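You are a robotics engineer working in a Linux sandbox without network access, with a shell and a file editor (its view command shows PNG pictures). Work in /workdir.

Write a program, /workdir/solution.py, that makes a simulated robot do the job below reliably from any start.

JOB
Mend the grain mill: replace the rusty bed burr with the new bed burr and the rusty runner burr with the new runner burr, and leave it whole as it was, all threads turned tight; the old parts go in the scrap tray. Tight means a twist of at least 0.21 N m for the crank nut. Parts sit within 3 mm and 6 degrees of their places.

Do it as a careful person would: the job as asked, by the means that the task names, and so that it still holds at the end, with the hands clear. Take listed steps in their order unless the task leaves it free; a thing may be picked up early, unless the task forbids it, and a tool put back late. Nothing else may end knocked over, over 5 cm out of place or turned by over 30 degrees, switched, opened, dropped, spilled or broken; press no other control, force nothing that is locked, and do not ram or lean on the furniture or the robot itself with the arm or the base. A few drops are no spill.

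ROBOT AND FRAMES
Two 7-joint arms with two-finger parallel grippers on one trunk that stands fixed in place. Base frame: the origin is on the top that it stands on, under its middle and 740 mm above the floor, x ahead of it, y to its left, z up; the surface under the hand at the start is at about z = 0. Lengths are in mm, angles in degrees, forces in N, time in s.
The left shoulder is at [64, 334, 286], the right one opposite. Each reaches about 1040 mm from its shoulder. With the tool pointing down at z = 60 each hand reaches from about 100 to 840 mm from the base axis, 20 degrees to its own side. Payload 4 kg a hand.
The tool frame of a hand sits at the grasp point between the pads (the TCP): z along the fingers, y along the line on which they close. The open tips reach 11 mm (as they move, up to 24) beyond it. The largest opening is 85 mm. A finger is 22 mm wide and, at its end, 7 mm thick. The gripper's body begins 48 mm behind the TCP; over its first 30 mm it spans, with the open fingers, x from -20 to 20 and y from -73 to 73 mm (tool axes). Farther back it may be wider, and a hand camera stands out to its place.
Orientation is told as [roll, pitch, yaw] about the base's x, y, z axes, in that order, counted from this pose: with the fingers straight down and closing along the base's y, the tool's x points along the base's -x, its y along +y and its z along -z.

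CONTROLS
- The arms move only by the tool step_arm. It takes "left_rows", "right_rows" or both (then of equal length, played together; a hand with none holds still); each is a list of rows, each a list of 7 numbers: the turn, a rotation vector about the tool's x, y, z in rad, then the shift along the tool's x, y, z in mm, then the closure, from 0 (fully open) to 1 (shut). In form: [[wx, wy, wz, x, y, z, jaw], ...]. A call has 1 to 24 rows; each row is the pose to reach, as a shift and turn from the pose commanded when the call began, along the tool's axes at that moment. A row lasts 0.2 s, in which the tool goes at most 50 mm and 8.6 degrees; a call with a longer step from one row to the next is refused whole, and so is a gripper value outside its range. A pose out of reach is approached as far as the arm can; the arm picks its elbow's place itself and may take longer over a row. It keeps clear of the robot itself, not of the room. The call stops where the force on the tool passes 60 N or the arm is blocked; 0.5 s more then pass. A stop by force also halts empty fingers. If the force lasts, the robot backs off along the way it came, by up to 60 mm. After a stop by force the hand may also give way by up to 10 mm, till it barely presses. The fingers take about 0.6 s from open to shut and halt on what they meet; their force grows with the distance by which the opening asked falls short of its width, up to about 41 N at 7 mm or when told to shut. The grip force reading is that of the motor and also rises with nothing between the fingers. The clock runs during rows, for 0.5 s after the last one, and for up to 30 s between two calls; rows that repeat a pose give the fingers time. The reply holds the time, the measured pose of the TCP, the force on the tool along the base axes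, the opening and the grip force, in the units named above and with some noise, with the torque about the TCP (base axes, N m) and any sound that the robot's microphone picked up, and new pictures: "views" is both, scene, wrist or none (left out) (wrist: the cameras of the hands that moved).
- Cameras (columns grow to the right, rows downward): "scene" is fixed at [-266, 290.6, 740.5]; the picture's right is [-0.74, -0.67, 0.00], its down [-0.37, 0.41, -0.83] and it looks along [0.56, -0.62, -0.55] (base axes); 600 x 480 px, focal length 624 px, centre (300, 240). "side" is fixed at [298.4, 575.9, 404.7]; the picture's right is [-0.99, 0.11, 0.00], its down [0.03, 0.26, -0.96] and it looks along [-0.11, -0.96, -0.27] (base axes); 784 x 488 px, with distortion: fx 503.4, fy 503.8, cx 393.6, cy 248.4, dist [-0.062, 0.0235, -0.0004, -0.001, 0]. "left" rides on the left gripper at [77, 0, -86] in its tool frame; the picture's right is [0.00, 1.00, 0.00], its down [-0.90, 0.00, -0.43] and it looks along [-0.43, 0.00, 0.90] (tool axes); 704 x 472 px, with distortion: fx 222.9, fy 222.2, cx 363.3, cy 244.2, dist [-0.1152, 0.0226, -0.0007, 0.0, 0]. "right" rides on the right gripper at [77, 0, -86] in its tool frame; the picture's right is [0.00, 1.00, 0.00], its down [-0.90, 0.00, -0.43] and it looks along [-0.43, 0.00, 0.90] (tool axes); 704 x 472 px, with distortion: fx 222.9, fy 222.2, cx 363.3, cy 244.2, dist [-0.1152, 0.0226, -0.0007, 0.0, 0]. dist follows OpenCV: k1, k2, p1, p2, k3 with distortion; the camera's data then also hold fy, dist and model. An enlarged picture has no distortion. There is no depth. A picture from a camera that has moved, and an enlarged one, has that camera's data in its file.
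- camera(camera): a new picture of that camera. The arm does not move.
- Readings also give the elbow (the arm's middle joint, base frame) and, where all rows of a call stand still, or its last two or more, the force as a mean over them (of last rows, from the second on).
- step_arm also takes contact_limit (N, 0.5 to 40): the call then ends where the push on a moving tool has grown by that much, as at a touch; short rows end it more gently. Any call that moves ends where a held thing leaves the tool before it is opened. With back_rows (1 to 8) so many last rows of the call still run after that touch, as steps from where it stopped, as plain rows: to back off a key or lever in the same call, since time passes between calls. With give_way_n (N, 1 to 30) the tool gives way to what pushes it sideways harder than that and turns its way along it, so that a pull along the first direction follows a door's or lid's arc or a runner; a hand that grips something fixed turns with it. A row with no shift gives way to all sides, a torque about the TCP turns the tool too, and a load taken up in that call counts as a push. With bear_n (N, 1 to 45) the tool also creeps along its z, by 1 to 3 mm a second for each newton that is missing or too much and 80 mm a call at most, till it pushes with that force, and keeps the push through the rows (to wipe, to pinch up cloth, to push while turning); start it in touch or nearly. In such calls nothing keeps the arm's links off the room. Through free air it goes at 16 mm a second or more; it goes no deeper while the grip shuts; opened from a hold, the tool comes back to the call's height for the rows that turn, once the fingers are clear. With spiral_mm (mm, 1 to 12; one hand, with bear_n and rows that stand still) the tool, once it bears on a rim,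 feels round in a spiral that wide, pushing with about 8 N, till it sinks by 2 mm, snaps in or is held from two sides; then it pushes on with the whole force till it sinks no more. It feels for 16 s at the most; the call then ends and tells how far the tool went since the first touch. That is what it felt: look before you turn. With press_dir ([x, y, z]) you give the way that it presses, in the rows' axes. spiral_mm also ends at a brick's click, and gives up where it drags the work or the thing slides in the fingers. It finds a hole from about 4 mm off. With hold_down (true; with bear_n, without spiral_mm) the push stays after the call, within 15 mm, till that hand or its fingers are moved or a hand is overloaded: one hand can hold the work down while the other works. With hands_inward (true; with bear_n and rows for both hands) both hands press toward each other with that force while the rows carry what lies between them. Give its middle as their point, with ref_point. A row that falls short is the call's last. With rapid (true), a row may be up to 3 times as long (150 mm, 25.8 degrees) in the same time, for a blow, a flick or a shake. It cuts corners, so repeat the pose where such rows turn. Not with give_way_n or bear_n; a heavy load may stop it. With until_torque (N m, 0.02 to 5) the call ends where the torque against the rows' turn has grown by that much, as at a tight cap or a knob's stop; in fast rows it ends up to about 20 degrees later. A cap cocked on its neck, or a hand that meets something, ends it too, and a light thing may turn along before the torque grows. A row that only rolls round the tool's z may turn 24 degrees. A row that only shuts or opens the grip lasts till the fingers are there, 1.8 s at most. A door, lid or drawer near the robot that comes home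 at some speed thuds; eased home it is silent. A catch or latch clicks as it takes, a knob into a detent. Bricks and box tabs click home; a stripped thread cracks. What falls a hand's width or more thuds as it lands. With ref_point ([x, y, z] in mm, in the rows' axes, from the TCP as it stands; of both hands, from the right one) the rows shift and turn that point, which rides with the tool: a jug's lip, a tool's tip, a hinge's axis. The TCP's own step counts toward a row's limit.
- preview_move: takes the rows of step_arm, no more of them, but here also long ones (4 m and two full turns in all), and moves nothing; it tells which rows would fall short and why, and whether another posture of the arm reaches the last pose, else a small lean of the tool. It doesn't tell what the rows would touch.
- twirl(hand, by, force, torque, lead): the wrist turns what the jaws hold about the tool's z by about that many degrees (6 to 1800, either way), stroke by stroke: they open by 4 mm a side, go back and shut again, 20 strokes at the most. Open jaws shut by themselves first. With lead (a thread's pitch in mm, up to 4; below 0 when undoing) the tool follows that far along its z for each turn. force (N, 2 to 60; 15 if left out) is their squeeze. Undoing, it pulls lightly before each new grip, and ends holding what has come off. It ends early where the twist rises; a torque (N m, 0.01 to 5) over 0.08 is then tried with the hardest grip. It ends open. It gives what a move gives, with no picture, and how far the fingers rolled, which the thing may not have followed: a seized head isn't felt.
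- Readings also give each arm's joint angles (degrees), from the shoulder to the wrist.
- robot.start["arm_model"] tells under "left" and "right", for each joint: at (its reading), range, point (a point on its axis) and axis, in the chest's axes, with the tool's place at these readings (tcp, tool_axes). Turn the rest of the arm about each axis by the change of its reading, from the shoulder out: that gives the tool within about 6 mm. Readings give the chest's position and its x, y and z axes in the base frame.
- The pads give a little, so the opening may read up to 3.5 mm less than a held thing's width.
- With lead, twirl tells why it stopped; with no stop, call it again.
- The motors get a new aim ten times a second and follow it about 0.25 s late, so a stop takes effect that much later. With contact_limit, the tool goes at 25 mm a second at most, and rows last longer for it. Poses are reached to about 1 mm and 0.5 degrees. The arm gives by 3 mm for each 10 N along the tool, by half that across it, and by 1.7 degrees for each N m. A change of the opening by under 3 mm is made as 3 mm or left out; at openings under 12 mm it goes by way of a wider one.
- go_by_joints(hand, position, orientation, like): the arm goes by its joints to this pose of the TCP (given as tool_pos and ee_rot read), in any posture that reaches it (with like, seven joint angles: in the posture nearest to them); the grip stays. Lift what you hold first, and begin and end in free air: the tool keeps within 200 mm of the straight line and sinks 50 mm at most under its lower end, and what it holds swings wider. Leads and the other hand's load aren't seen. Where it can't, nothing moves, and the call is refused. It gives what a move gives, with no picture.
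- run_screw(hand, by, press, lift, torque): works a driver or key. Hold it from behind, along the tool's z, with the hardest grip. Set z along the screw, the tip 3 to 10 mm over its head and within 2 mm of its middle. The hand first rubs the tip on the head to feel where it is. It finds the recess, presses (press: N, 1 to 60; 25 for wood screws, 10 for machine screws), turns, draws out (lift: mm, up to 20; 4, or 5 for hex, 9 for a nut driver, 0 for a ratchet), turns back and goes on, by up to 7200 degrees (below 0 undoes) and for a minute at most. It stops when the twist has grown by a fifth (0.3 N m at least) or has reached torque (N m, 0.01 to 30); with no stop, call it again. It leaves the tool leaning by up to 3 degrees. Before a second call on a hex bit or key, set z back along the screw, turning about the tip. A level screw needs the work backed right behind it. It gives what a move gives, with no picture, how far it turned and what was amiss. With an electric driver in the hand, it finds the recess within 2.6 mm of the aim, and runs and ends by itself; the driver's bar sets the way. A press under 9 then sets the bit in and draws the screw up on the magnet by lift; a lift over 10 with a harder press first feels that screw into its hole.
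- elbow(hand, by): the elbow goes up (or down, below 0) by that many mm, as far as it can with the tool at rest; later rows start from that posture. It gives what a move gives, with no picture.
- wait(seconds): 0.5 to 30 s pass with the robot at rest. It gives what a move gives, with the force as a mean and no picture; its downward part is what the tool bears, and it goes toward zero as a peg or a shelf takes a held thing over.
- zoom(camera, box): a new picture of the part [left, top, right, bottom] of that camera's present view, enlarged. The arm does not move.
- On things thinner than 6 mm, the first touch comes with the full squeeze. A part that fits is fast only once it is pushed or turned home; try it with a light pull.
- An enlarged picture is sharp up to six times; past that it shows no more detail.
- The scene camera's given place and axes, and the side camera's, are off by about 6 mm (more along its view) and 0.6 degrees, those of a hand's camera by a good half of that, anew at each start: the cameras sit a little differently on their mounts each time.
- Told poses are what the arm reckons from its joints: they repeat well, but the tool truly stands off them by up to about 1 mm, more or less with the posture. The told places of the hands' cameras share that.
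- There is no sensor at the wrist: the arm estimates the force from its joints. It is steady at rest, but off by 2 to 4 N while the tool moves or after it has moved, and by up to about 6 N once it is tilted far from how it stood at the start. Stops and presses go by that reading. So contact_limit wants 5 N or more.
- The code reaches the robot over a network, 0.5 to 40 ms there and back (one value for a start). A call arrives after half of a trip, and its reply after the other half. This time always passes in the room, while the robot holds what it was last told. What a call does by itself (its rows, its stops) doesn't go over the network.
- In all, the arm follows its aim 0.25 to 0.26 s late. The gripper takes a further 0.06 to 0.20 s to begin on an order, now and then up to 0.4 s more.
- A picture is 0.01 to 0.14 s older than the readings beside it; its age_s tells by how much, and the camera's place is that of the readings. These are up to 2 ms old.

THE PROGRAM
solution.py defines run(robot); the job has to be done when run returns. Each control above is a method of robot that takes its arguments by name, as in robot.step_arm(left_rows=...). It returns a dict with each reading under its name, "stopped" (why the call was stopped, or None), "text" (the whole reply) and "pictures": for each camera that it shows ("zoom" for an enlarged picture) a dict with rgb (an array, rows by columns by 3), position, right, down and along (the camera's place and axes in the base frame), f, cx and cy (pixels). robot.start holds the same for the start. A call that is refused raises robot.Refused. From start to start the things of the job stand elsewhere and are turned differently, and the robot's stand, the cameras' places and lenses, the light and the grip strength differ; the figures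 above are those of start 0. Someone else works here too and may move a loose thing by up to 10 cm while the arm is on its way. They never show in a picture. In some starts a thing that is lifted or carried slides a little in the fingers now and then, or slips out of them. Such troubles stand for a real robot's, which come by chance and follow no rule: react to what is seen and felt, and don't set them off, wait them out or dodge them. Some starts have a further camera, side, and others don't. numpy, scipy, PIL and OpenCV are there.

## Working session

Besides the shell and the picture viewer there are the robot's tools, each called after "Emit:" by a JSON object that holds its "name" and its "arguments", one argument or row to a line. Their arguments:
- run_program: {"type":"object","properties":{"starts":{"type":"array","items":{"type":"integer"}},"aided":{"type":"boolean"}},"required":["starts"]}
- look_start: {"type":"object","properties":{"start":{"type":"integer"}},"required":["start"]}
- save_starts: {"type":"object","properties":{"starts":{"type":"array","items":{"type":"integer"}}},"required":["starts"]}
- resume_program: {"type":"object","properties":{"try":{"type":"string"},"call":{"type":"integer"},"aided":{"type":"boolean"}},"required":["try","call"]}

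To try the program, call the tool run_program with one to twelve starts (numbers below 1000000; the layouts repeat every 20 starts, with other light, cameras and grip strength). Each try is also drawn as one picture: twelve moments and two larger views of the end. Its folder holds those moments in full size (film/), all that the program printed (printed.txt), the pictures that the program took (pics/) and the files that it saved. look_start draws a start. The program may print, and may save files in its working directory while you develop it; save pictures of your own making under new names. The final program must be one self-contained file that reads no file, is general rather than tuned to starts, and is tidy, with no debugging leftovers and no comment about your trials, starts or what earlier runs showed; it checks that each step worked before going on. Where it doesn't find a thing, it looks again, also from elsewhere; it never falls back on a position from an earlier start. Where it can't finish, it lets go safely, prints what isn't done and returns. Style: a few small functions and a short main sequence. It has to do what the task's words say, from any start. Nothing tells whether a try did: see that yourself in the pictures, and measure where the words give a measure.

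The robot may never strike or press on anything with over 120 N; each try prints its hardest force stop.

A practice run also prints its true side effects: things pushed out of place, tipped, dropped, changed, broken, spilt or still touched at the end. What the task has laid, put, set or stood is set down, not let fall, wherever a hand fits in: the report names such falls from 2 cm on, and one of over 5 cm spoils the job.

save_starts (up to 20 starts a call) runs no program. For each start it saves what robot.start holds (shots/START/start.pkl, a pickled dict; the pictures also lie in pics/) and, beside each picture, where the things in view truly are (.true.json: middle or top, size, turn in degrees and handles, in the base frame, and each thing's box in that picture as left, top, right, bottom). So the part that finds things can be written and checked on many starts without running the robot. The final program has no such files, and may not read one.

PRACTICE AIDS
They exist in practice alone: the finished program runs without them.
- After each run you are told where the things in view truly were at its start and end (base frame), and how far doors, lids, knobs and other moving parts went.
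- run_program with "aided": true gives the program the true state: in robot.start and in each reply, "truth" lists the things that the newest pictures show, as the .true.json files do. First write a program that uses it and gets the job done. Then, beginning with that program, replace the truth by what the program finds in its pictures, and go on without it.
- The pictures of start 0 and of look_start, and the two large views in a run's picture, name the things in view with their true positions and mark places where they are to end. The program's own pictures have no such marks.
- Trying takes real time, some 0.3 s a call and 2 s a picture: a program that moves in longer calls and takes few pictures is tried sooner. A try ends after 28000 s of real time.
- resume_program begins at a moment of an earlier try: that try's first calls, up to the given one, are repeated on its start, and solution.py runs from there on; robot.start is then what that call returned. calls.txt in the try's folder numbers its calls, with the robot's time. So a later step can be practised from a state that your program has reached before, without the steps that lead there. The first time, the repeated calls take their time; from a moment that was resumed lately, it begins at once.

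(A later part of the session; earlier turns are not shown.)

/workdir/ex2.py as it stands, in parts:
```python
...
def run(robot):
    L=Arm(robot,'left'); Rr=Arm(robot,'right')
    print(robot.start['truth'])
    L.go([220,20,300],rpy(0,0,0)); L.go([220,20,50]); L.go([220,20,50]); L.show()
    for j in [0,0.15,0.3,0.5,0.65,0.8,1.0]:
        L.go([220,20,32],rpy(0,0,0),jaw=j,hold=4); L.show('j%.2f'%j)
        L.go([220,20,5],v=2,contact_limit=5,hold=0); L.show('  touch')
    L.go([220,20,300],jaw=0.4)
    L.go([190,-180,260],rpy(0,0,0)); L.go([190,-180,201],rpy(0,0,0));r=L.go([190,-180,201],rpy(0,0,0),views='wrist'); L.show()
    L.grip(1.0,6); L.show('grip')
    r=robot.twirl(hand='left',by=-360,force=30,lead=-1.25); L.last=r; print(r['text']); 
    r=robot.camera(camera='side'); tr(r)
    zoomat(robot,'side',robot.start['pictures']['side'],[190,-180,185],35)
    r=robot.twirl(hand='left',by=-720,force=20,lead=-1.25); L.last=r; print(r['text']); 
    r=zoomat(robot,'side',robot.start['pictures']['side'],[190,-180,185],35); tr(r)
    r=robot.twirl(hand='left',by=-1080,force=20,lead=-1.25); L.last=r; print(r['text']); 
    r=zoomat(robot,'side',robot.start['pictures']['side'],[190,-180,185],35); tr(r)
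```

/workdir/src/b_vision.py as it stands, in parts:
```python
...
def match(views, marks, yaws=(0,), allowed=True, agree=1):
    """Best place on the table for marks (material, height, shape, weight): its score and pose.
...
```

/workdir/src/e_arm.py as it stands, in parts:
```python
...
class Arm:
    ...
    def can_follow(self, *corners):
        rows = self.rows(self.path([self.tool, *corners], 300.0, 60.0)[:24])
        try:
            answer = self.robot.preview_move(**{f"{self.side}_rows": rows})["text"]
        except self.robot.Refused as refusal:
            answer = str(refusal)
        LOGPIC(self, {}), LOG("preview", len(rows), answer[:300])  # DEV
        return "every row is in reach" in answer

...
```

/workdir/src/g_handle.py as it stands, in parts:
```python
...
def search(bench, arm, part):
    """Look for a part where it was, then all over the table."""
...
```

```bash
cd /workdir
cat > lg.py <<'E'
import sys,re
# lg.py run from_call to_call [all]
run=sys.argv[1]; a=int(sys.argv[2]); b=int(sys.argv[3]); full=len(sys.argv)>4; n=0
for l in open(f'runs/{run}/log.txt'):
    m=re.match(r'\s*(?:pic )?#(\d+)',l)
    if m: n=int(m.group(1))
    if not a<=n<=b or 'pic #' in l or l.startswith('preview') and 'every row is in' in l: continue
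    if l.startswith('  #') and not full and not re.search('contact_limit|bear_n|until|stopped|elbow|sound|heard',l): continue
    l=re.sub(r'\[\d+\] ','',l.rstrip(),1).replace(', ',',').replace('stopped in row','STOP').replace('contact_limit','cl').replace('(left hand): the force on the tool changed by the amount asked','').replace('; the commanded pose is now the measured one','').replace('np.float64','').replace(' step_ ',' ')
    print(l[:260])
E
python3 lg.py 008_start10 0 250
```

```text
mill 0.84 (242.5 -180.0 0.0 y0.0 l0.0)
travel room 20 via []
cal 0.61 (240.7 -179.1 189.0 y0.0 l0.0)
travel room 20 via []
cal 0.54 (239.3 -179.2 189.0 y0.0 l0.0)
travel room 20 via []
cal 0.59 (240.1 -179.4 189.0 y0.0 l0.0)
travel room 20 via []
cal 0.63 (240.7 -180.0 189.0 y0.0 l0.0)
travel room 20 via []
cal 0.55 (241.8 -179.4 189.0 y0.0 l0.0)
calib [ 9.0000e-02  2.5000e-01  9.6000e-01  2.0000e-01  6.0000e-02 -3.0000e-02
  2.4064e+02 -1.7984e+02  1.9039e+02] [ 0.03 -0.15  0.44 -0.09 -0.17  0.19 -0.12  0.2   0.   -0.1 ]
crank yaw -89.5 plate -0.4 [0.59,0.39]
tray 1.00 (280.0 -470.0 0.0 y90.0 l0.0)
leaflet 0.88 (455.0 -105.0 0.0 y0.0 l0.0)
discs 0.96 0.88 (302.5 -47.5 0.0 y0.0 l0.0) (240.0 105.0 0.0 y0.0 l0.0)
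travel room 20 via []
sight new bed burr 0.72 (302.2 -45.6 0.0 y17.0 l0.0) TRUE (301.0 -46.0 0.0 y107 l0)
sight new runner burr 0.23 (306.3 -51.5 0.0 y16.2 l0.0) TRUE (237.0 106.0 0.0 y99 l0)
other [ -80. -419.    0.    0.   46.  110.    0.]
other [ -34. -365.    0.    0.   12.  110.    0.]
other [370. 108.   0.   0.  14.  60.   0.]
===== take_off crank nut after call 22 t 41.0
travel room 20 via []
  #24 t49.6 l 7 cl=8 p [241.1,-180.1,202.4] r [0.0,0.1,9.9] F [-0.6,-2.0,0.5] Tz -0.12 w 45.1 gf 0.1 q [52,40,-32,74,21,71,84]
pull 0.1
travel room 20 via [276]
spot wood 1.00
travel room 20 via []
  #81 t162.6 l 8 cl=6 p [80.2,-140.0,28.0] r [0.1,0.1,38.7] F [-0.5,-0.5,0.2] Tz 0.1 w 28.4 gf 32.8 q [106,45,29,102,-32,40,82] STOP 8 (left hand): the force on the tool changed by as much as was asked; the c
set down at (80.1 -140.0 0.5 y-60.3 l0.1)
sight crank nut 0.47 (80.4 -139.8 0.0 y-60.3 l0.0) TRUE (80.0 -140.0 0.5 y138 l0)
===== take_off crank after call 84 t 166.1
plan crank left take 29.7 leave 27.2 [-70. 541. 188.  -9.   0.   0.] [-64. 326.  26. -66.   0.   0.]
travel room 19 via [148,283]
  #87 t171.7 l elbow 0  p [241.1,-179.4,232.3] r [-0.1,0.0,100.5] F [-0.9,-0.8,-0.7] Tz 0.07 w 44.9 gf 0.1 q [85,35,26,72,-15,75,20]  left hand out of reach,approached as far as the arm can: row 1
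sight crank 0.49 (240.7 -180.0 162.0 y-88.8 l0.0) TRUE (240.0 -180.0 162.0 y-90 l0)
  #90 t175.7 l 9 cl=8 p [240.9,-179.7,187.6] r [0.3,0.0,101.3] F [-0.4,0.1,-0.8] Tz 0.02 w 44.9 gf 0.0 q [84,38,25,77,-16,68,21]
travel room 19 via [315]
spot wood 0.79
travel room 20 via []
  #96 t184.2 l 8 cl=6 p [201.2,36.4,25.3] r [0.2,0.0,49.9] F [0.2,-1.3,-0.1] Tz 0.05 w 29.9 gf 36.9 q [70,33,8,129,-16,18,82] STOP 8 (left hand): the force on the tool changed by as much as was asked; the c
set down at (201.0 36.3 -0.2 y-140.2 l0.1)
sight crank 0.51 (201.3 36.6 0.0 y-140.7 l0.0) TRUE (201.3 36.2 0.0 y-142 l0)
===== take_off hopper after call 99 t 186.7
plan hopper left take 29.7 leave 28.4 [-70. 541. 159.  -9.   0.   0.] [-57. 594.  78.  27.   0.   0.]
travel room 20 via [146]
sight hopper 0.49 (240.9 -180.1 81.0 y-89.5 l0.0) TRUE (240.0 -180.0 81.5 y-90 l0)
  #104 t194.9 l 14 cl=8 p [240.7,-180.0,159.1] r [0.0,-0.1,100.5] F [-0.3,-0.8,-0.4] Tz 0.1 w 72.8 gf 0.0 q [85,40,26,79,-18,64,23]
travel room 19 via [328,258]
spot wood 1.00
travel room 20 via [158]
  #110 t205.0 l 8 cl=6 p [379.8,-170.1,77.8] r [-0.2,0.4,150.2] F [-0.7,-1.4,-2.1] Tz 0.29 w 56.3 gf 36.2 q [74,53,34,72,-30,63,-7] STOP 8 (left hand): the force on the tool changed by as much as was asked; the c
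set down at (380.1 -170.0 0.2 y-39.8 l0.1)
sight hopper 0.44 (380.9 -170.7 0.0 y-39.8 l0.0) TRUE (380.0 -170.0 0.5 y-41 l0)
===== scrap rusty runner burr after call 113 t 207.4
plan rusty runner burr left take 29.2 leave 27.4 [-70. 529. 157.  -9.  38.   0.] [-75. 843.  57.  -5.  38.   0.]
travel room 20 via [285]
sight rusty runner burr 0.60 (241.2 -179.3 104.0 y-90.4 l0.0) TRUE (240.0 -180.0 104.0 y-90 l0)
  #118 t216.0 l 16 cl=8 p [238.2,-168.2,157.0] r [-0.1,37.9,100.1] F [0.3,-1.5,-0.2] Tz 0.09 w 36.1 gf 0.1 q [38,29,-35,122,-55,-8,72]
travel room 20 via [272,203]
tray again 0.41 (212.5 -347.5 0.0 y95.0 l0.0)
travel room 20 via []
  #124 t225.4 l 7 cl=6 p [278.4,-484.3,57.4] r [0.1,37.9,99.7] F [-0.3,-1.1,-1.8] Tz 0.08 w 20.5 gf 39.9 q [79,65,16,55,-40,25,33] STOP 7 (left hand): the force on the tool changed by as much as was asked; the c
set down at (280.3 -496.0 4.5 y-90.0 l0.1)
sight rusty runner burr 0.60 (281.1 -495.8 4.0 y-95.2 l0.0) TRUE (281.0 -496.0 4.0 y-95 l0)
===== scrap rusty bed burr after call 127 t 228.1
plan rusty bed burr left take 20.2 leave 13.7 [-71. 535. 116.  10.  27.   0.] [-74. 777.  28. -16.  27.   0.]
travel room 20 via []
sight rusty bed burr 0.68 (241.2 -180.1 92.0 y-0.2 l0.0) TRUE (240.0 -180.0 92.0 y-90 l0)
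  #132 t238.1 l 22 cl=8 p [237.9,-175.0,124.9] r [0.1,27.0,119.5] F [0.5,-1.1,-1.7] Tz 0.05 w 73.9 gf 0.1 q [92,31,25,114,-34,12,19]
  #133 t239.0 l 2 cl=8 p [237.3,-174.0,115.8] r [0.1,27.0,119.5] F [0.6,-1.1,-1.5] Tz 0.03 w 73.9 gf 0.0 q [90,31,23,114,-35,11,20]
travel room 20 via [273]
tray again 0.67 (282.5 -497.5 0.0 y90.0 l0.0)
travel room 19 via [148]
  #139 t248.3 l 8 cl=6 p [283.4,-442.8,37.4] r [0.4,27.3,90.1] F [-1.4,-0.5,-3.3] Tz -0.02 w 58.1 gf 35.4 q [77,67,19,49,-39,43,40] STOP 7 (left hand): the force on the tool changed by as much as was asked; the c
set down at (283.2 -449.8 13.3 y-29.9 l0.3)
sight rusty bed burr 0.44 (283.1 -446.9 4.0 y-29.7 l0.0) TRUE (283.0 -449.0 11.0 y-120 l15)
===== mount new bed burr after call 142 t 250.7
plan new bed burr left take 27.4 leave 20.0 [-57. 441.  24. -16.  27.  -0.] [-70. 535. 116. -20.  27.   0.]
travel room 18 via [129,244]
sight new bed burr 0.67 (301.7 -45.5 0.0 y15.8 l0.0) TRUE (301.0 -46.0 0.0 y107 l0)
  #147 t261.1 l 16 cl=8 p [299.7,-38.9,23.3] r [0.0,27.0,107.0] F [0.3,-1.1,-0.9] Tz 0.13 w 73.9 gf 0.0 q [17,50,-44,132,-47,-27,78]
travel room 19 via [144,244]
sight new bed burr 0.52 (241.2 -137.6 199.3 y-0.2 l0.1) TRUE (241.0 -138.0 200.0 y91 l0)
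tip 0.54 [0.07 0.11]
sight new bed burr 0.51 (240.8 -179.7 200.3 y1.2 l0.4) TRUE (240.0 -180.0 200.0 y91 l0)
  #159 t276.5 l 22 cl=8 p [240.2,-173.9,117.0] r [0.4,27.3,90.5] F [0.6,-1.8,-2.9] Tz 0.14 w 58.1 gf 35.2 q [62,31,-1,112,-45,16,67]
  #160 t277.2 l 1 cl=8 p [240.3,-174.4,116.8] r [0.1,27.5,90.9] F [0.7,-2.1,3.6] Tz -0.03 w 58.1 gf 35.5 q [62,31,-1,112,-45,15,67]
short -0.2
sight new bed burr 0.65 (241.1 -180.3 91.8 y-0.8 l0.4) TRUE (240.0 -180.0 92.0 y91 l0)
sight new bed burr 0.78 (241.2 -180.2 92.0 y0.8 l0.0) TRUE (240.0 -180.0 92.0 y91 l0)
===== mount new runner burr after call 164 t 280.9
plan new runner burr left take 23.3 leave 28.8 [-51. 288.  52. -69.   0.   0.] [-70. 541. 156.  41.   0.   0.]
travel room 20 via [249,152]
sight new runner burr 0.56 (238.2 105.7 0.0 y8.8 l0.0) TRUE (237.0 106.0 0.0 y99 l0)
plan new runner burr left take 22.4 leave 29.0 [-52. 286.  52. -70.   0.   0.] [-70. 541. 156.  31.   0.   0.]
travel room 20 via []
sight new runner burr 0.56 (237.6 105.5 0.0 y8.4 l0.0) TRUE (237.0 106.0 0.0 y99 l0)
  #172 t292.5 l 17 cl=8 p [237.4,106.3,51.3] r [0.1,0.2,58.7] F [0.0,0.5,-0.3] Tz 0.09 w 36.1 gf 0.0 q [57,27,8,135,-13,18,83]
travel room 19 via [173,271]
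sight new runner burr 0.50 (210.4 -154.2 199.0 y89.9 l0.3) TRUE (209.0 -153.0 199.0 y-178 l0)
tip 0.63 [-0.18 -0.27]
sight new runner burr 0.47 (239.9 -179.1 198.8 y92.3 l0.1) TRUE (239.0 -178.0 199.0 y-178 l0)
  #184 t308.3 l 20 cl=8 p [238.9,-179.1,172.2] r [0.1,-0.1,141.2] F [0.6,-2.2,-3.3] Tz -0.03 w 20.5 gf 39.5 q [86,39,27,79,-18,66,-17] STOP 18 (left hand): the force on the tool changed by as much as was asked; the
short 16.3
sight new runner burr 0.49 (241.0 -180.1 120.3 y95.5 l0.1) TRUE (240.0 -179.0 120.0 y-174 l0)
  #186 t317.6 l 5 bear_n=10 spiral_mm=2.5 p [239.8,-180.0,155.9] r [-0.2,-1.3,141.1] F [-1.3,-0.7,-2.9] Tz -0.16 w 20.5 gf 39.6 q [84,41,26,78,-19,66,-17] STOP 5 (left hand): it sank and bears again,or is held from two sides; the comm the left tool went since 
after spiral short -0.0
sight new runner burr 0.49 (241.0 -180.8 104.0 y-84.5 l0.0) TRUE (240.0 -180.0 104.0 y-174 l0)
===== mount hopper after call 189 t 320.0
plan hopper left take 28.4 leave 29.9 [-57. 595.  78.  28.   0.   0.] [-70. 541. 159.   1.   0.   0.]
travel room 20 via []
sight hopper 0.46 (380.8 -170.1 0.0 y-39.8 l0.0) TRUE (380.0 -170.0 0.5 y-41 l0)
  #194 t327.1 l 16 cl=8 p [380.8,-170.0,77.7] r [0.1,0.0,150.0] F [-0.1,0.0,0.2] Tz 0.22 w 72.8 gf 0.0 q [70,52,26,71,-23,61,-11]
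travel room 18 via [199,367]
sight hopper 0.51 (222.5 -130.7 198.3 y-79.4 l0.1) TRUE (222.0 -130.0 198.5 y-80 l0)
tip 0.62 [-0.19  0.24]
sight hopper 0.44 (240.6 -180.0 198.1 y-79.9 l0.6) TRUE (240.0 -179.0 198.5 y-81 l1)
  #204 t340.8 l 22 cl=8 p [240.3,-178.7,170.0] r [0.4,0.4,109.9] F [0.3,-0.3,-2.8] Tz 0.07 w 56.3 gf 35.7 q [81,38,19,79,-13,64,10]
  #205 t341.9 l 3 cl=8 p [239.9,-179.6,159.4] r [0.2,0.5,109.9] F [-0.6,1.1,3.5] Tz 0.04 w 56.3 gf 35.9 q [81,38,19,80,-13,62,10]
short -0.1
sight hopper 0.42 (240.6 -180.3 80.9 y-79.9 l0.5) TRUE (240.0 -180.0 81.5 y-81 l0)
sight hopper 0.46 (240.6 -179.6 81.0 y-89.5 l0.0) TRUE (240.0 -179.0 81.5 y-81 l0)
===== mount crank after call 209 t 344.8
plan crank left take 28.5 leave 29.8 [-64. 326.  26. -66.   0.   0.] [-70. 541. 188.  -4.   0.   0.]
travel room 19 via [246,156]
sight crank 0.53 (201.7 36.1 0.0 y-141.6 l0.0) TRUE (201.3 36.2 0.0 y-142 l0)
  #214 t353.7 l 17 cl=8 p [201.5,36.5,25.8] r [0.1,-0.1,48.2] F [0.0,-0.3,-0.8] Tz 0.03 w 46.0 gf 0.0 q [66,33,2,129,-5,17,73]
travel room 18 via [146,315]
sight crank 0.56 (234.2 -152.4 198.6 y-84.7 l0.3) TRUE (233.4 -152.2 199.0 y-85 l0)
tip 0.17 [0.06 0.05]
sight crank 0.54 (240.7 -180.6 198.9 y-84.9 l0.2) TRUE (239.4 -180.2 199.0 y-85 l0)
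  #224 t366.3 l 9 cl=8 p [240.0,-179.5,187.9] r [0.2,0.0,105.3] F [-0.6,0.1,-0.6] Tz -0.05 w 29.9 gf 35.8 q [79,37,16,77,-10,67,12] STOP 9 (left hand): the force on the tool changed by as much as was asked; the c
short 0.0
sight crank 0.45 (240.3 -180.5 162.0 y-84.3 l0.2) TRUE (239.4 -180.2 162.0 y-85 l0)
sight crank 0.49 (240.1 -180.4 162.0 y-83.0 l0.0) TRUE (239.7 -181.2 160.0 y-84 l4)
===== mount crank nut after call 228 t 369.1
plan crank nut left take 28.3 leave 29.9 [-88. 470.  28. -63.   0.   0.] [-70. 541. 202.   1.   0.   0.]
travel room 19 via [283,158]
sight crank nut 0.46 (80.5 -139.7 0.0 y-60.3 l0.0) TRUE (80.0 -140.0 0.5 y138 l0)
  #233 t378.8 l 17 cl=8 p [81.2,-139.5,27.2] r [0.2,-0.2,29.8] F [0.3,0.4,0.0] Tz 0.03 w 46.0 gf 0.1 q [85,43,-2,101,3,35,59]
travel room 19 via [148,247]
sight crank nut 0.47 (230.8 -154.0 199.0 y20.8 l0.3) TRUE (230.0 -154.0 199.5 y-141 l0)
tip 0.63 [-0.17  0.2 ]
sight crank nut 0.46 (240.5 -179.8 197.8 y20.7 l0.3) TRUE (240.0 -180.0 197.5 y-141 l0)
  #245 t390.6 l 5 cl=8 p [239.6,-179.1,209.7] r [-0.5,0.3,110.3] F [-1.3,0.9,4.4] Tz 0.04 w 28.4 gf 33.7 q [80,35,17,75,-10,69,7]
short 0.0
sight crank nut 0.46 (240.6 -180.0 181.5 y20.7 l0.2) TRUE (240.0 -180.0 181.5 y-142 l0)
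rise 7.27
sight crank nut 0.44 (244.8 -175.7 174.0 y-89.5 l0.0) TRUE (240.0 -180.0 181.5 y152 l0)/workdir/lg.py:9: DeprecationWarning: 'count' is passed as positional argument
  l=re.sub(r'\[\d+\] ','',l.rstrip(),1).replace(', ',',').replace('stopped in row','STOP').replace('contact_limit','cl').replace('(left hand): the force on the tool changed by the amount asked','').replace('; the commanded pose is now the measured one','').replace('np.float64','').replace(' step_ ',' ')
```

```bash
cd /workdir && sed -i 's/l.rstrip(),1)/l.rstrip(),count=1)/; s/(left hand): the force on the tool changed by the amount asked/(left hand): the force on the tool changed by as much as was asked/' lg.py && python3 lg.py 008_start10 249 400 all | grep -v " 2  p\| 1  p" | cut -c1-200 | tail -52; grep -a "#186" runs/008_start10/log.txt | cut -c200-700; python3 lg.py 008_start10 24 42 all | cut -c1-170
```

```text
  #260 t410.2 l 7  p [239.8,-180.3,207.2] r [-0.3,0.2,44.1] F [-2.9,-1.4,0.1] Tz 0.05 w 27.9 gf 33.2 q [46,43,-47,73,31,75,42]
rise 6.12
sight crank nut 0.47 (244.2 -176.2 174.0 y-89.5 l0.0) TRUE (240.0 -180.0 180.5 y-179 l0)
  #263 t414.0 l 7  p [239.6,-179.7,207.4] r [0.1,0.1,-150.2] F [0.1,-1.1,-1.1] Tz 0.11 w 39.2 gf 0.0 q [105,52,76,76,-50,87,-63]
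  #267 t419.2 l 7  p [239.4,-180.7,206.4] r [-0.2,0.4,44.2] F [-2.8,-1.8,-0.8] Tz 0.07 w 28.8 gf 34.3 q [46,43,-47,73,31,75,42]
rise 5.55
sight crank nut 0.51 (243.8 -176.5 174.0 y-89.5 l0.0) TRUE (240.0 -180.0 179.5 y16 l0)
  #270 t424.1 l 7  p [241.4,-179.6,207.6] r [0.1,0.1,-150.3] F [-0.4,-0.3,-1.6] Tz 0.0 w 38.7 gf 0.1 q [105,52,76,76,-50,87,-63]
  #273 t428.6 l 7  p [239.9,-180.3,205.9] r [-0.1,0.3,44.1] F [-1.4,-1.1,-0.3] Tz 0.18 w 27.9 gf 33.2 q [46,44,-47,73,31,75,42]
rise 4.98
sight crank nut 0.49 (243.5 -176.9 174.0 y-89.5 l0.0) TRUE (240.0 -180.0 178.5 y-150 l0)
  #276 t433.2 l 7  p [239.8,-180.3,206.2] r [-0.2,-0.5,-150.1] F [0.2,-0.8,-0.1] Tz -0.18 w 39.2 gf 0.1 q [104,52,75,76,-51,87,-63]
  #279 t437.7 l 7  p [239.2,-180.7,206.3] r [-0.5,-0.1,44.2] F [-2.2,-3.1,-1.0] Tz 0.05 w 28.8 gf 33.9 q [47,43,-46,74,32,74,42]
rise 4.41
sight crank nut 0.49 (243.3 -177.3 174.0 y-89.5 l0.0) TRUE (240.0 -180.0 178.5 y45 l0)
  #282 t441.6 l 7  p [240.6,-179.8,206.1] r [0.2,0.4,-150.4] F [-0.9,-1.2,-1.6] Tz 0.02 w 38.7 gf 0.0 q [105,53,76,76,-50,87,-63]
  #284 t445.2 l 7  p [239.4,-180.4,205.3] r [-0.5,0.1,44.1] F [-2.3,-2.7,-0.4] Tz 0.13 w 27.9 gf 33.2 q [46,43,-47,74,31,74,42]
rise 3.83
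sight crank nut 0.48 (242.9 -177.4 174.0 y-89.5 l0.0) TRUE (240.0 -180.0 177.5 y-121 l0)
  #287 t449.1 l 7  p [240.0,-179.4,205.3] r [-0.1,0.5,-150.1] F [0.0,-0.7,-1.2] Tz 0.01 w 39.2 gf 0.0 q [105,53,76,76,-50,87,-64]
  #291 t454.0 l 7  p [239.2,-180.8,204.3] r [-0.4,-0.1,43.9] F [-2.9,-0.6,-0.6] Tz 0.11 w 28.8 gf 34.5 q [46,44,-47,74,32,74,42]
rise 3.26
sight crank nut 0.49 (242.8 -178.0 174.0 y-89.5 l0.0) TRUE (240.0 -180.0 177.5 y74 l0)
  #294 t458.5 l 7  p [241.1,-178.9,204.1] r [-0.1,-0.1,-150.6] F [1.5,-0.7,-0.5] Tz 0.09 w 38.7 gf 0.1 q [104,53,76,76,-50,87,-63]
  #298 t464.4 l 7  p [239.1,-181.2,204.4] r [-0.6,0.0,44.3] F [-1.4,-5.0,0.4] Tz -0.1 w 27.9 gf 33.2 q [46,43,-46,74,32,74,41]
rise 2.68
sight crank nut 0.50 (242.6 -177.9 174.0 y-89.5 l0.0) TRUE (240.0 -180.0 176.5 y-91 l0)
  #301 t468.6 l 7  p [240.0,-179.3,204.8] r [0.5,0.3,-150.4] F [0.1,-0.6,-1.1] Tz -0.08 w 39.2 gf 0.1 q [105,52,76,77,-50,86,-63]
  #305 t473.6 l 7  p [240.1,-180.3,203.8] r [-0.2,0.4,44.1] F [-4.5,-0.4,-1.5] Tz 0.0 w 28.8 gf 33.6 q [46,44,-47,74,31,74,42]
rise 2.11
sight crank nut 0.53 (241.8 -178.6 174.0 y-89.5 l0.0) TRUE (240.0 -180.0 176.5 y103 l0)
  #308 t477.5 l 7  p [240.1,-180.4,204.1] r [0.0,-0.4,-150.2] F [-0.4,-0.7,-1.4] Tz 0.05 w 38.7 gf 0.0 q [104,53,75,76,-51,87,-63]
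  #312 t482.5 l 7  p [239.2,-180.6,202.5] r [-0.4,-0.1,44.0] F [-3.3,-1.2,-0.5] Tz 0.26 w 27.9 gf 33.5 q [46,44,-47,74,32,74,42]
rise 1.53
sight crank nut 0.53 (241.5 -178.7 174.0 y-89.5 l0.0) TRUE (240.0 -180.0 175.5 y-62 l0)
  #315 t487.0 l 7  p [241.6,-179.8,202.5] r [-0.1,0.0,-150.5] F [-1.4,-1.0,-0.2] Tz 0.08 w 39.2 gf 0.2 q [104,53,75,76,-50,87,-63]
  #318 t492.2 l 7 until_torque=0.35 p [240.3,-179.7,202.2] r [-0.5,-0.1,44.5] F [-1.7,1.8,-0.9] Tz -0.12 w 28.8 gf 34.6 q [46,44,-46,74,32,74,41]
rise 0.96
sight crank nut 0.54 (241.4 -178.7 174.0 y-89.5 l0.0) TRUE (240.0 -180.0 174.5 y133 l0)
  #321 t496.1 l 7  p [239.1,-180.1,202.7] r [0.2,-0.1,-150.5] F [0.1,-0.7,-0.9] Tz 0.09 w 38.7 gf 0.1 q [105,53,76,77,-51,86,-63]
  #325 t501.0 l 7 until_torque=0.35 p [239.1,-180.7,201.7] r [-0.5,-0.3,44.3] F [-4.4,-1.9,-1.1] Tz 0.14 w 27.9 gf 33.4 q [46,44,-47,74,32,74,41]
rise 0.39
sight crank nut 0.51 (241.0 -179.3 174.0 y-89.5 l0.0) TRUE (240.0 -180.0 174.5 y-32 l0)
  #328 t504.9 l 7  p [240.7,-179.9,202.1] r [0.2,0.1,-150.5] F [0.0,-1.1,-0.9] Tz 0.06 w 39.2 gf 0.1 q [105,53,76,77,-51,86,-63]
  #330 t508.4 l 7 until_torque=0.35 p [240.2,-180.0,202.2] r [-0.3,-0.4,73.5] F [-0.7,0.0,-0.4] Tz -0.2 w 28.4 gf 33.0 q [56,39,-25,74,17,70,23] STOP 7 (left hand): the torque grew by the amount asked
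rise 0.00
sight crank nut 0.50 (240.6 -179.9 174.0 y-89.5 l0.0) TRUE (240.0 -180.0 173.5 y-146 l0)
torques [(0.31),(0.27),(0.25),(0.2),(0.09),(0.18),(0.34),(0.34)] -0.04
  #341 t516.7 l 4  p [239.8,-180.1,262.1] r [-0.3,-0.5,41.7] F [0.4,-1.6,-1.5] Tz 0.05 w 44.9 gf 0.0 q [53,37,-34,67,21,80,52]
travel room 20 via []
  #342 t519.0 l 9  p [227.7,-142.3,250.3] r [0.1,-0.3,109.6] F [-0.1,-1.2,-0.4] Tz 0.02 w 44.9 gf 0.0 q [58,30,-19,78,9,73,-8]
EXTRA #344 [('mill leaflet',[553.0,-103.0,133.0],-91.0,0),('rusty runner burr',[281.0,-496.0,38.0],-95.0,0),('rusty bed burr',[283.0,-449.0,17.0],-120.0,15),('new bed burr',[240.0,-180.0,98.0],91.0,0)
eft hand): it sank and bears again, or is held from two sides; the comm the left tool went since the first touch: [0.6, -1.0, -0.2]
  #24 t49.6 l 7 cl=8 p [241.1,-180.1,202.4] r [0.0,0.1,9.9] F [-0.6,-2.0,0.5] Tz -0.12 w 45.1 gf 0.1 q [52,40,-32,74,21,71,84]
  #25 t50.3 l 1  p [240.5,-179.2,201.3] r [0.0,0.1,9.3] F [-0.3,-2.3,-0.2] Tz -0.05 w 45.1 gf 0.0 q [52,40,-33,74,21,71,84]
  #26 t51.0 l 1  p [240.9,-180.1,201.7] r [0.0,0.1,9.9] F [-0.2,-2.0,-0.5] Tz -0.1 w 45.1 gf 0.0 q [52,40,-32,74,21,71,83]
  #27 t52.3 l 2  p [240.8,-179.9,201.7] r [0.0,0.1,9.9] F [-0.1,-1.5,0.1] Tz -0.07 w 28.4 gf 33.0 q [52,40,-32,74,21,71,83]
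  #28 t55.7 l 9  p [239.2,-180.6,201.9] r [0.1,-0.2,-150.1] F [-1.2,2.5,-1.9] Tz 0.03 w 27.9 gf 32.4 q [104,52,74,76,-50,86,-64]
  #29 t57.2 l 2  p [239.1,-180.7,202.0] r [0.1,-0.1,-150.2] F [-0.1,-0.9,-1.8] Tz 0.08 w 39.2 gf 0.1 q [104,52,74,77,-49,85,-64]
  #30 t60.9 l 9  p [240.5,-180.3,202.7] r [0.1,-0.1,9.5] F [-0.4,-1.6,-1.0] Tz 0.06 w 39.2 gf 0.0 q [38,58,-78,73,56,89,62]
  #31 t62.0 l 2  p [239.6,-180.2,203.1] r [0.2,-0.1,9.5] F [0.1,-1.6,-1.2] Tz 0.04 w 28.8 gf 34.7 q [38,58,-78,73,56,89,62]
  #32 t65.0 l 9  p [240.1,-179.9,203.9] r [0.1,0.0,-150.4] F [2.6,2.7,-2.2] Tz 0.05 w 28.8 gf 34.4 q [104,52,74,76,-49,86,-64]
  #33 t67.3 l 2  p [240.0,-179.9,203.9] r [0.2,0.1,-150.2] F [0.1,-1.2,-1.7] Tz 0.08 w 38.7 gf 0.0 q [104,52,74,77,-49,86,-64]
  #34 t70.5 l 9  p [241.1,-179.9,203.1] r [0.2,0.1,9.0] F [1.2,-0.3,-1.1] Tz 0.05 w 38.7 gf 0.1 q [38,58,-78,73,56,89,62]
  #35 t71.8 l 2  p [239.7,-180.2,202.5] r [0.2,0.1,9.0] F [0.4,-1.0,-0.2] Tz 0.15 w 28.8 gf 35.3 q [38,58,-78,73,56,89,62]
  #36 t74.8 l 9  p [240.4,-179.8,203.4] r [0.1,-0.2,-150.7] F [1.3,2.7,-1.9] Tz 0.07 w 28.8 gf 35.6 q [104,52,74,76,-50,86,-63]
  #37 t75.9 l 2  p [240.3,-179.9,203.4] r [0.1,0.3,-151.2] F [0.0,-1.4,-1.7] Tz 0.17 w 38.7 gf 0.1 q [104,52,74,76,-49,86,-63]
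  #38 t78.9 l 9  p [240.9,-180.2,203.4] r [-0.1,0.0,9.5] F [-0.3,-0.3,-1.1] Tz 0.19 w 38.7 gf 0.0 q [38,58,-78,73,56,89,62]
  #39 t80.2 l 2  p [240.3,-179.9,203.3] r [-0.1,0.0,9.5] F [0.0,-0.5,-1.7] Tz 0.15 w 27.9 gf 33.8 q [38,58,-78,73,56,89,62]
  #40 t83.1 l 9  p [240.0,-179.8,204.2] r [0.0,0.2,-150.2] F [2.3,3.0,-0.2] Tz -0.04 w 27.9 gf 34.0 q [104,52,74,76,-49,86,-64]
  #41 t84.7 l 2  p [239.9,-179.8,204.2] r [0.1,0.2,-150.3] F [0.4,-1.4,-0.5] Tz -0.02 w 39.2 gf 0.0 q [104,52,74,76,-49,86,-64]
  #42 t87.8 l 9  p [240.4,-179.7,204.0] r [0.0,-0.1,9.2] F [0.4,-1.7,-1.0] Tz 0.03 w 39.2 gf 0.1 q [38,58,-78,73,56,89,62]
```

```bash
cd /workdir && python3 lg.py 008_start12 85 400 all | cut -c1-250; echo; python3 lg.py 008_start7 250 400 all | cut -c1-420; grep -a "LOST\|EXTRA" runs/008_start15/log.txt | cut -c1-300
```

```text
  #85 t171.0 l 2  p [289.3,-129.3,188.1] r [0.0,0.1,79.2] F [2.0,2.1,1.2] Tz 0.06 w 30.0 gf 35.4 q [68,33,8,83,-5,63,41]
  #86 t171.9 l 2  p [288.3,-129.6,225.8] r [0.0,0.1,79.2] F [0.0,-0.9,-1.0] Tz -0.17 w 30.0 gf 36.5 q [68,31,8,79,-4,69,41]
travel room 19 via [276,176]
  #87 t177.1 l 22  p [233.1,89.3,175.9] r [0.1,0.1,-150.1] F [1.4,0.3,0.4] Tz -0.11 w 30.0 gf 35.9 q [85,9,36,125,-7,47,-74]
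  #88 t177.8 l 1  p [233.2,89.2,155.7] r [0.1,0.1,-150.2] F [0.5,0.3,-0.4] Tz -0.07 w 30.0 gf 35.7 q [84,12,35,127,-10,43,-71]
spot wood 0.72
travel room 20 via []
  #90 t179.0 l 3  p [258.4,104.0,55.9] r [-0.1,0.1,-149.8] F [0.6,0.3,0.5] Tz 0.06 w 30.0 gf 36.0 q [67,28,24,133,-29,23,-47]
  #91 t181.3 l 8 cl=6 p [258.3,103.2,25.8] r [-0.1,0.1,-149.8] F [0.6,0.8,0.1] Tz 0.11 w 30.0 gf 36.3 q [62,33,18,134,-34,17,-43] STOP 8 ; the c
set down at (258.6 103.4 -0.3 y40.3 l0.1)
  #92 t182.4 l 2  p [258.3,103.2,25.8] r [-0.1,0.1,-149.8] F [0.5,0.6,0.4] Tz 0.11 w 46.1 gf 0.2 q [62,33,18,134,-34,17,-43]
  #93 t183.8 l 4  p [258.2,103.2,96.0] r [0.0,0.1,-149.8] F [0.4,-0.4,0.3] Tz -0.07 w 46.1 gf 0.0 q [73,22,32,131,-22,31,-54]
sight crank 0.61 (257.8 104.2 0.0 y41.3 l0.0) TRUE (258.1 103.1 0.0 y41 l0)
===== take_off hopper after call 94 t 183.8
plan hopper left take 29.8 leave 26.0 [-64. 513. 159.   4.   0.   0.] [-77. 636.  78.  47.   0.   0.]
travel room 19 via [146,249]
  #96 t188.9 l 17  p [287.9,-129.8,227.8] r [-0.2,-0.2,120.5] F [1.6,-0.2,0.4] Tz -0.04 w 72.7 gf 0.0 q [71,31,13,79,-7,70,1]
sight hopper 0.55 (289.1 -130.0 81.0 y-89.5 l0.0) TRUE (290.0 -130.0 81.5 y-90 l0)
  #98 t189.8 l 1  p [288.9,-129.2,228.0] r [0.3,0.0,120.0] F [0.3,-0.2,0.0] Tz 0.04 w 72.7 gf 0.0 q [71,31,13,79,-7,70,2]
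  #99 t193.3 l 14 cl=8 p [288.6,-130.6,159.2] r [-0.2,-0.1,120.5] F [0.3,0.0,0.3] Tz 0.16 w 72.7 gf 0.0 q [71,35,13,85,-8,60,3]
  #100 t194.1 l 1  p [288.9,-129.0,158.9] r [-0.2,-0.1,120.5] F [1.0,-0.3,0.6] Tz 0.19 w 72.7 gf 0.1 q [71,35,13,85,-8,59,3]
  #101 t194.8 l 1  p [288.6,-129.8,159.6] r [0.2,0.6,120.5] F [-0.4,0.1,0.5] Tz 0.05 w 72.7 gf 0.1 q [71,35,13,86,-9,58,3]
  #102 t196.1 l 2  p [288.7,-129.7,159.3] r [0.2,0.5,120.5] F [1.5,0.8,0.1] Tz 0.04 w 56.9 gf 37.3 q [71,35,13,86,-9,59,3]
  #103 t197.9 l 6  p [288.8,-129.5,277.5] r [0.2,0.6,120.5] F [0.3,-0.8,-1.9] Tz -0.11 w 56.9 gf 37.6 q [71,28,13,73,-6,77,1]
travel room 6 via [298]
  #104 t200.3 l 8  p [168.6,-254.3,214.9] r [0.2,0.5,147.6] F [0.6,0.4,-2.0] Tz 0.0 w 56.9 gf 37.8 q [88,43,18,60,-12,77,-39]  left hand out of reach,approached as far as the arm can: row 8 (row 8: the arm would meet the other arm; short by 18.0 mm a
EXTRA #106 [('rusty runner burr',[289.0,-130.0,138.0],-90.0,0),('mill leaflet',[557.0,-136.0,133.0],-82.0,0),('new bed burr',[154.0,90.0,6.0],110.0,0),('new runner burr',[373.0,27.0,34.0],127.0,0),('crank nut',[109.0,-140.0,8.0],-169.0,0),('mill cran
travel room 6 via []
  #107 t201.4 l 1  p [168.5,-254.1,215.4] r [0.1,0.5,147.5] F [0.7,0.4,-2.1] Tz 0.0 w 56.9 gf 37.3 q [88,43,18,60,-12,77,-39]  left hand out of reach,approached as far as the arm can: row 1 (row 1: the arm would meet the other arm; short by 18.0 mm a

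  #250 t439.1 l 3 cl=8 p [239.9,-130.3,160.1] r [0.4,0.3,111.0] F [1.5,-0.7,5.9] Tz 0.0 w 56.4 gf 36.8 q [70,32,2,89,-2,57,2]
short 1.2
sight hopper 0.49 (240.2 -131.8 82.2 y-99.1 l0.2) TRUE (240.0 -130.0 81.5 y-103 l0)
  #252 t441.1 l 2  p [239.8,-130.0,160.0] r [0.5,0.2,111.0] F [1.7,0.4,-0.3] Tz -0.01 w 72.8 gf 0.0 q [69,32,2,89,-2,57,2]
  #253 t442.4 l 4  p [239.1,-128.2,225.8] r [0.5,0.3,111.0] F [2.3,-0.1,-0.5] Tz -0.05 w 72.8 gf 0.0 q [69,28,2,84,-1,67,2]
sight hopper 0.49 (239.4 -130.7 81.0 y-89.0 l0.0) TRUE (240.0 -130.0 81.5 y-103 l0)
===== mount crank after call 254 t 442.4
plan crank left take 26.1 leave 29.7 [-62. 300.  26. -67.   0.   0.] [-69. 495. 188. -13.   0.   0.]
travel room 19 via [246,156]
  #256 t445.8 l 13  p [201.6,66.2,106.4] r [0.2,0.0,51.1] F [1.6,1.7,0.6] Tz 0.0 w 46.0 gf 0.1 q [54,19,-8,129,5,31,62]
sight crank 0.55 (202.2 65.6 0.0 y-139.6 l0.0) TRUE (202.4 67.4 0.0 y-140 l0)
  #258 t447.6 l 1  p [202.3,65.5,106.1] r [0.1,0.1,50.6] F [1.6,1.2,0.3] Tz -0.03 w 46.0 gf 0.0 q [54,19,-8,129,5,31,62]
  #259 t451.6 l 17 cl=8 p [203.2,65.6,25.7] r [0.1,-0.4,50.1] F [0.9,0.9,0.2] Tz -0.01 w 46.0 gf 0.0 q [58,32,-3,133,9,14,58]
  #260 t452.3 l 1  p [201.4,66.0,26.7] r [-0.4,0.1,50.7] F [0.8,0.5,-0.2] Tz -0.06 w 46.0 gf 0.2 q [58,32,-3,134,9,13,58]
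  #261 t453.1 l 1  p [202.3,65.1,25.8] r [0.1,0.1,50.7] F [0.5,0.8,0.6] Tz -0.03 w 46.0 gf 0.1 q [58,32,-4,133,9,14,58]
  #262 t454.4 l 2  p [202.4,65.1,25.7] r [0.1,0.1,50.2] F [0.3,0.6,0.7] Tz -0.02 w 30.0 gf 37.4 q [57,32,-4,133,9,14,58]
  #263 t455.4 l 2  p [202.0,65.0,55.9] r [0.1,0.0,50.2] F [-0.4,-0.1,-1.9] Tz 0.01 w 30.0 gf 38.2 q [56,27,-6,132,8,20,59]
travel room 18 via [146,315]
  #264 t457.5 l 15  p [226.2,-29.7,241.8] r [0.4,0.0,77.7] F [0.4,-1.1,-0.2] Tz -0.02 w 19.9 gf 0.1 q [60,16,-6,100,1,64,35] STOP 9 (left hand): the held thing left the tool; the commanded pose is now the
LOST the crank slipped out of the fingers
  #265 t458.9 l 2  p [226.2,-29.7,241.7] r [0.4,0.0,77.6] F [0.5,-1.2,0.4] Tz -0.02 w 46.0 gf 0.1 q [60,16,-6,100,1,64,35]
EXTRA #267 [('mill leaflet',[564.0,-152.0,133.0],-90.0,0),('crank nut',[81.0,-140.0,8.0],143.0,0),('rusty runner burr',[280.0,-446.0,38.0],-124.0,0),('rusty bed burr',[280.0,-392.0,16.0],-121.0,13),('new bed burr',[240.0,-130.0,98.0],-91.0,0),('new runner burr
travel room 20 via []
  #268 t460.5 l 5  p [224.8,-93.8,250.3] r [-0.1,0.0,111.6] F [0.4,-0.2,1.4] Tz 0.13 w 46.0 gf 0.0 q [68,22,0,88,0,68,0]
EXTRA #270 [('mill leaflet',[564.0,-152.0,133.0],-90.0,0),('crank nut',[81.0,-140.0,8.0],143.0,0),('rusty runner burr',[280.0,-446.0,38.0],-124.0,0),('rusty bed burr',[280.0,-392.0,16.0],-121.0,13),('new bed burr',[240.0,-130.0,98.0],-91.0,0),('new runner burr
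sight crank 0.24 (239.5 -131.3 162.0 y-92.3 l0.0) TRUE (121.4 30.2 0.0 y85 l0)
search crank 0.98 (125.0 25.0 0.0 y90.0 l0.0)
sight crank 0.42 (121.3 29.2 0.0 y84.4 l0.0) TRUE (121.4 30.2 0.0 y85 l0)
travel room 20 via []
  #274 t469.1 l 22  p [316.2,511.9,433.3] r [-0.1,-0.2,-144.5] F [0.6,0.0,0.1] Tz 0.08 w 46.0 gf 0.0 q [4,0,39,84,0,96,0]
  #275 t470.2 l 2  p [273.3,541.9,450.1] r [0.1,-0.1,-135.4] F [1.3,-0.6,-0.3] Tz 0.0 w 46.0 gf 0.0 q [0,-3,43,82,2,99,-1]
EXTRA #277 [('mill leaflet',[564.0,-152.0,133.0],-90.0,0),('crank nut',[81.0,-140.0,8.0],143.0,0),('rusty runner burr',[280.0,-446.0,38.0],-124.0,0),('rusty bed burr',[280.0,-392.0,16.0],-121.0,13),('new bed burr',[240.0,-130.0,98.0],-91.0,0),('new runner burr
EXTRA #353 [('mill leaflet', [481.0, -212.0, 133.0], -86.0, 0), ('rusty runner burr', [275.0, -447.0, 38.0], -124.0, 0), ('rusty bed burr', [281.0, -398.0, 17.0], -121.0, 14), ('new bed burr', [240.0, -130.0, 98.0], 1.0, 0), ('new runner burr', [240.0, -129.0, 138.0], -91.0, 0), ('mill hopper', [240
```

```bash
cd /workdir; ls; wc -l src/*
```

```text
build.py
calib_test.py
dims.py
ex1.py
ex2.py
ex3.py
ex4.py
ex5.py
ex6.py
lg.py
lib0.py
lib1.py
mont.py
pics
runs
shots
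solution.py
src
start0
stats.py
summ.py
t_coarse.py
t_fit.py
t_mock.py
t_survey.py
tmp
viz.py
   80 src/a_base.py
   35 src/a_dev.py
   87 src/b_vision.py
   62 src/c_fit.py
  121 src/d_parts.py
  125 src/e_arm.py
  182 src/f_bench.py
  270 src/g_handle.py
  189 src/h_job.py
 1151 total
```

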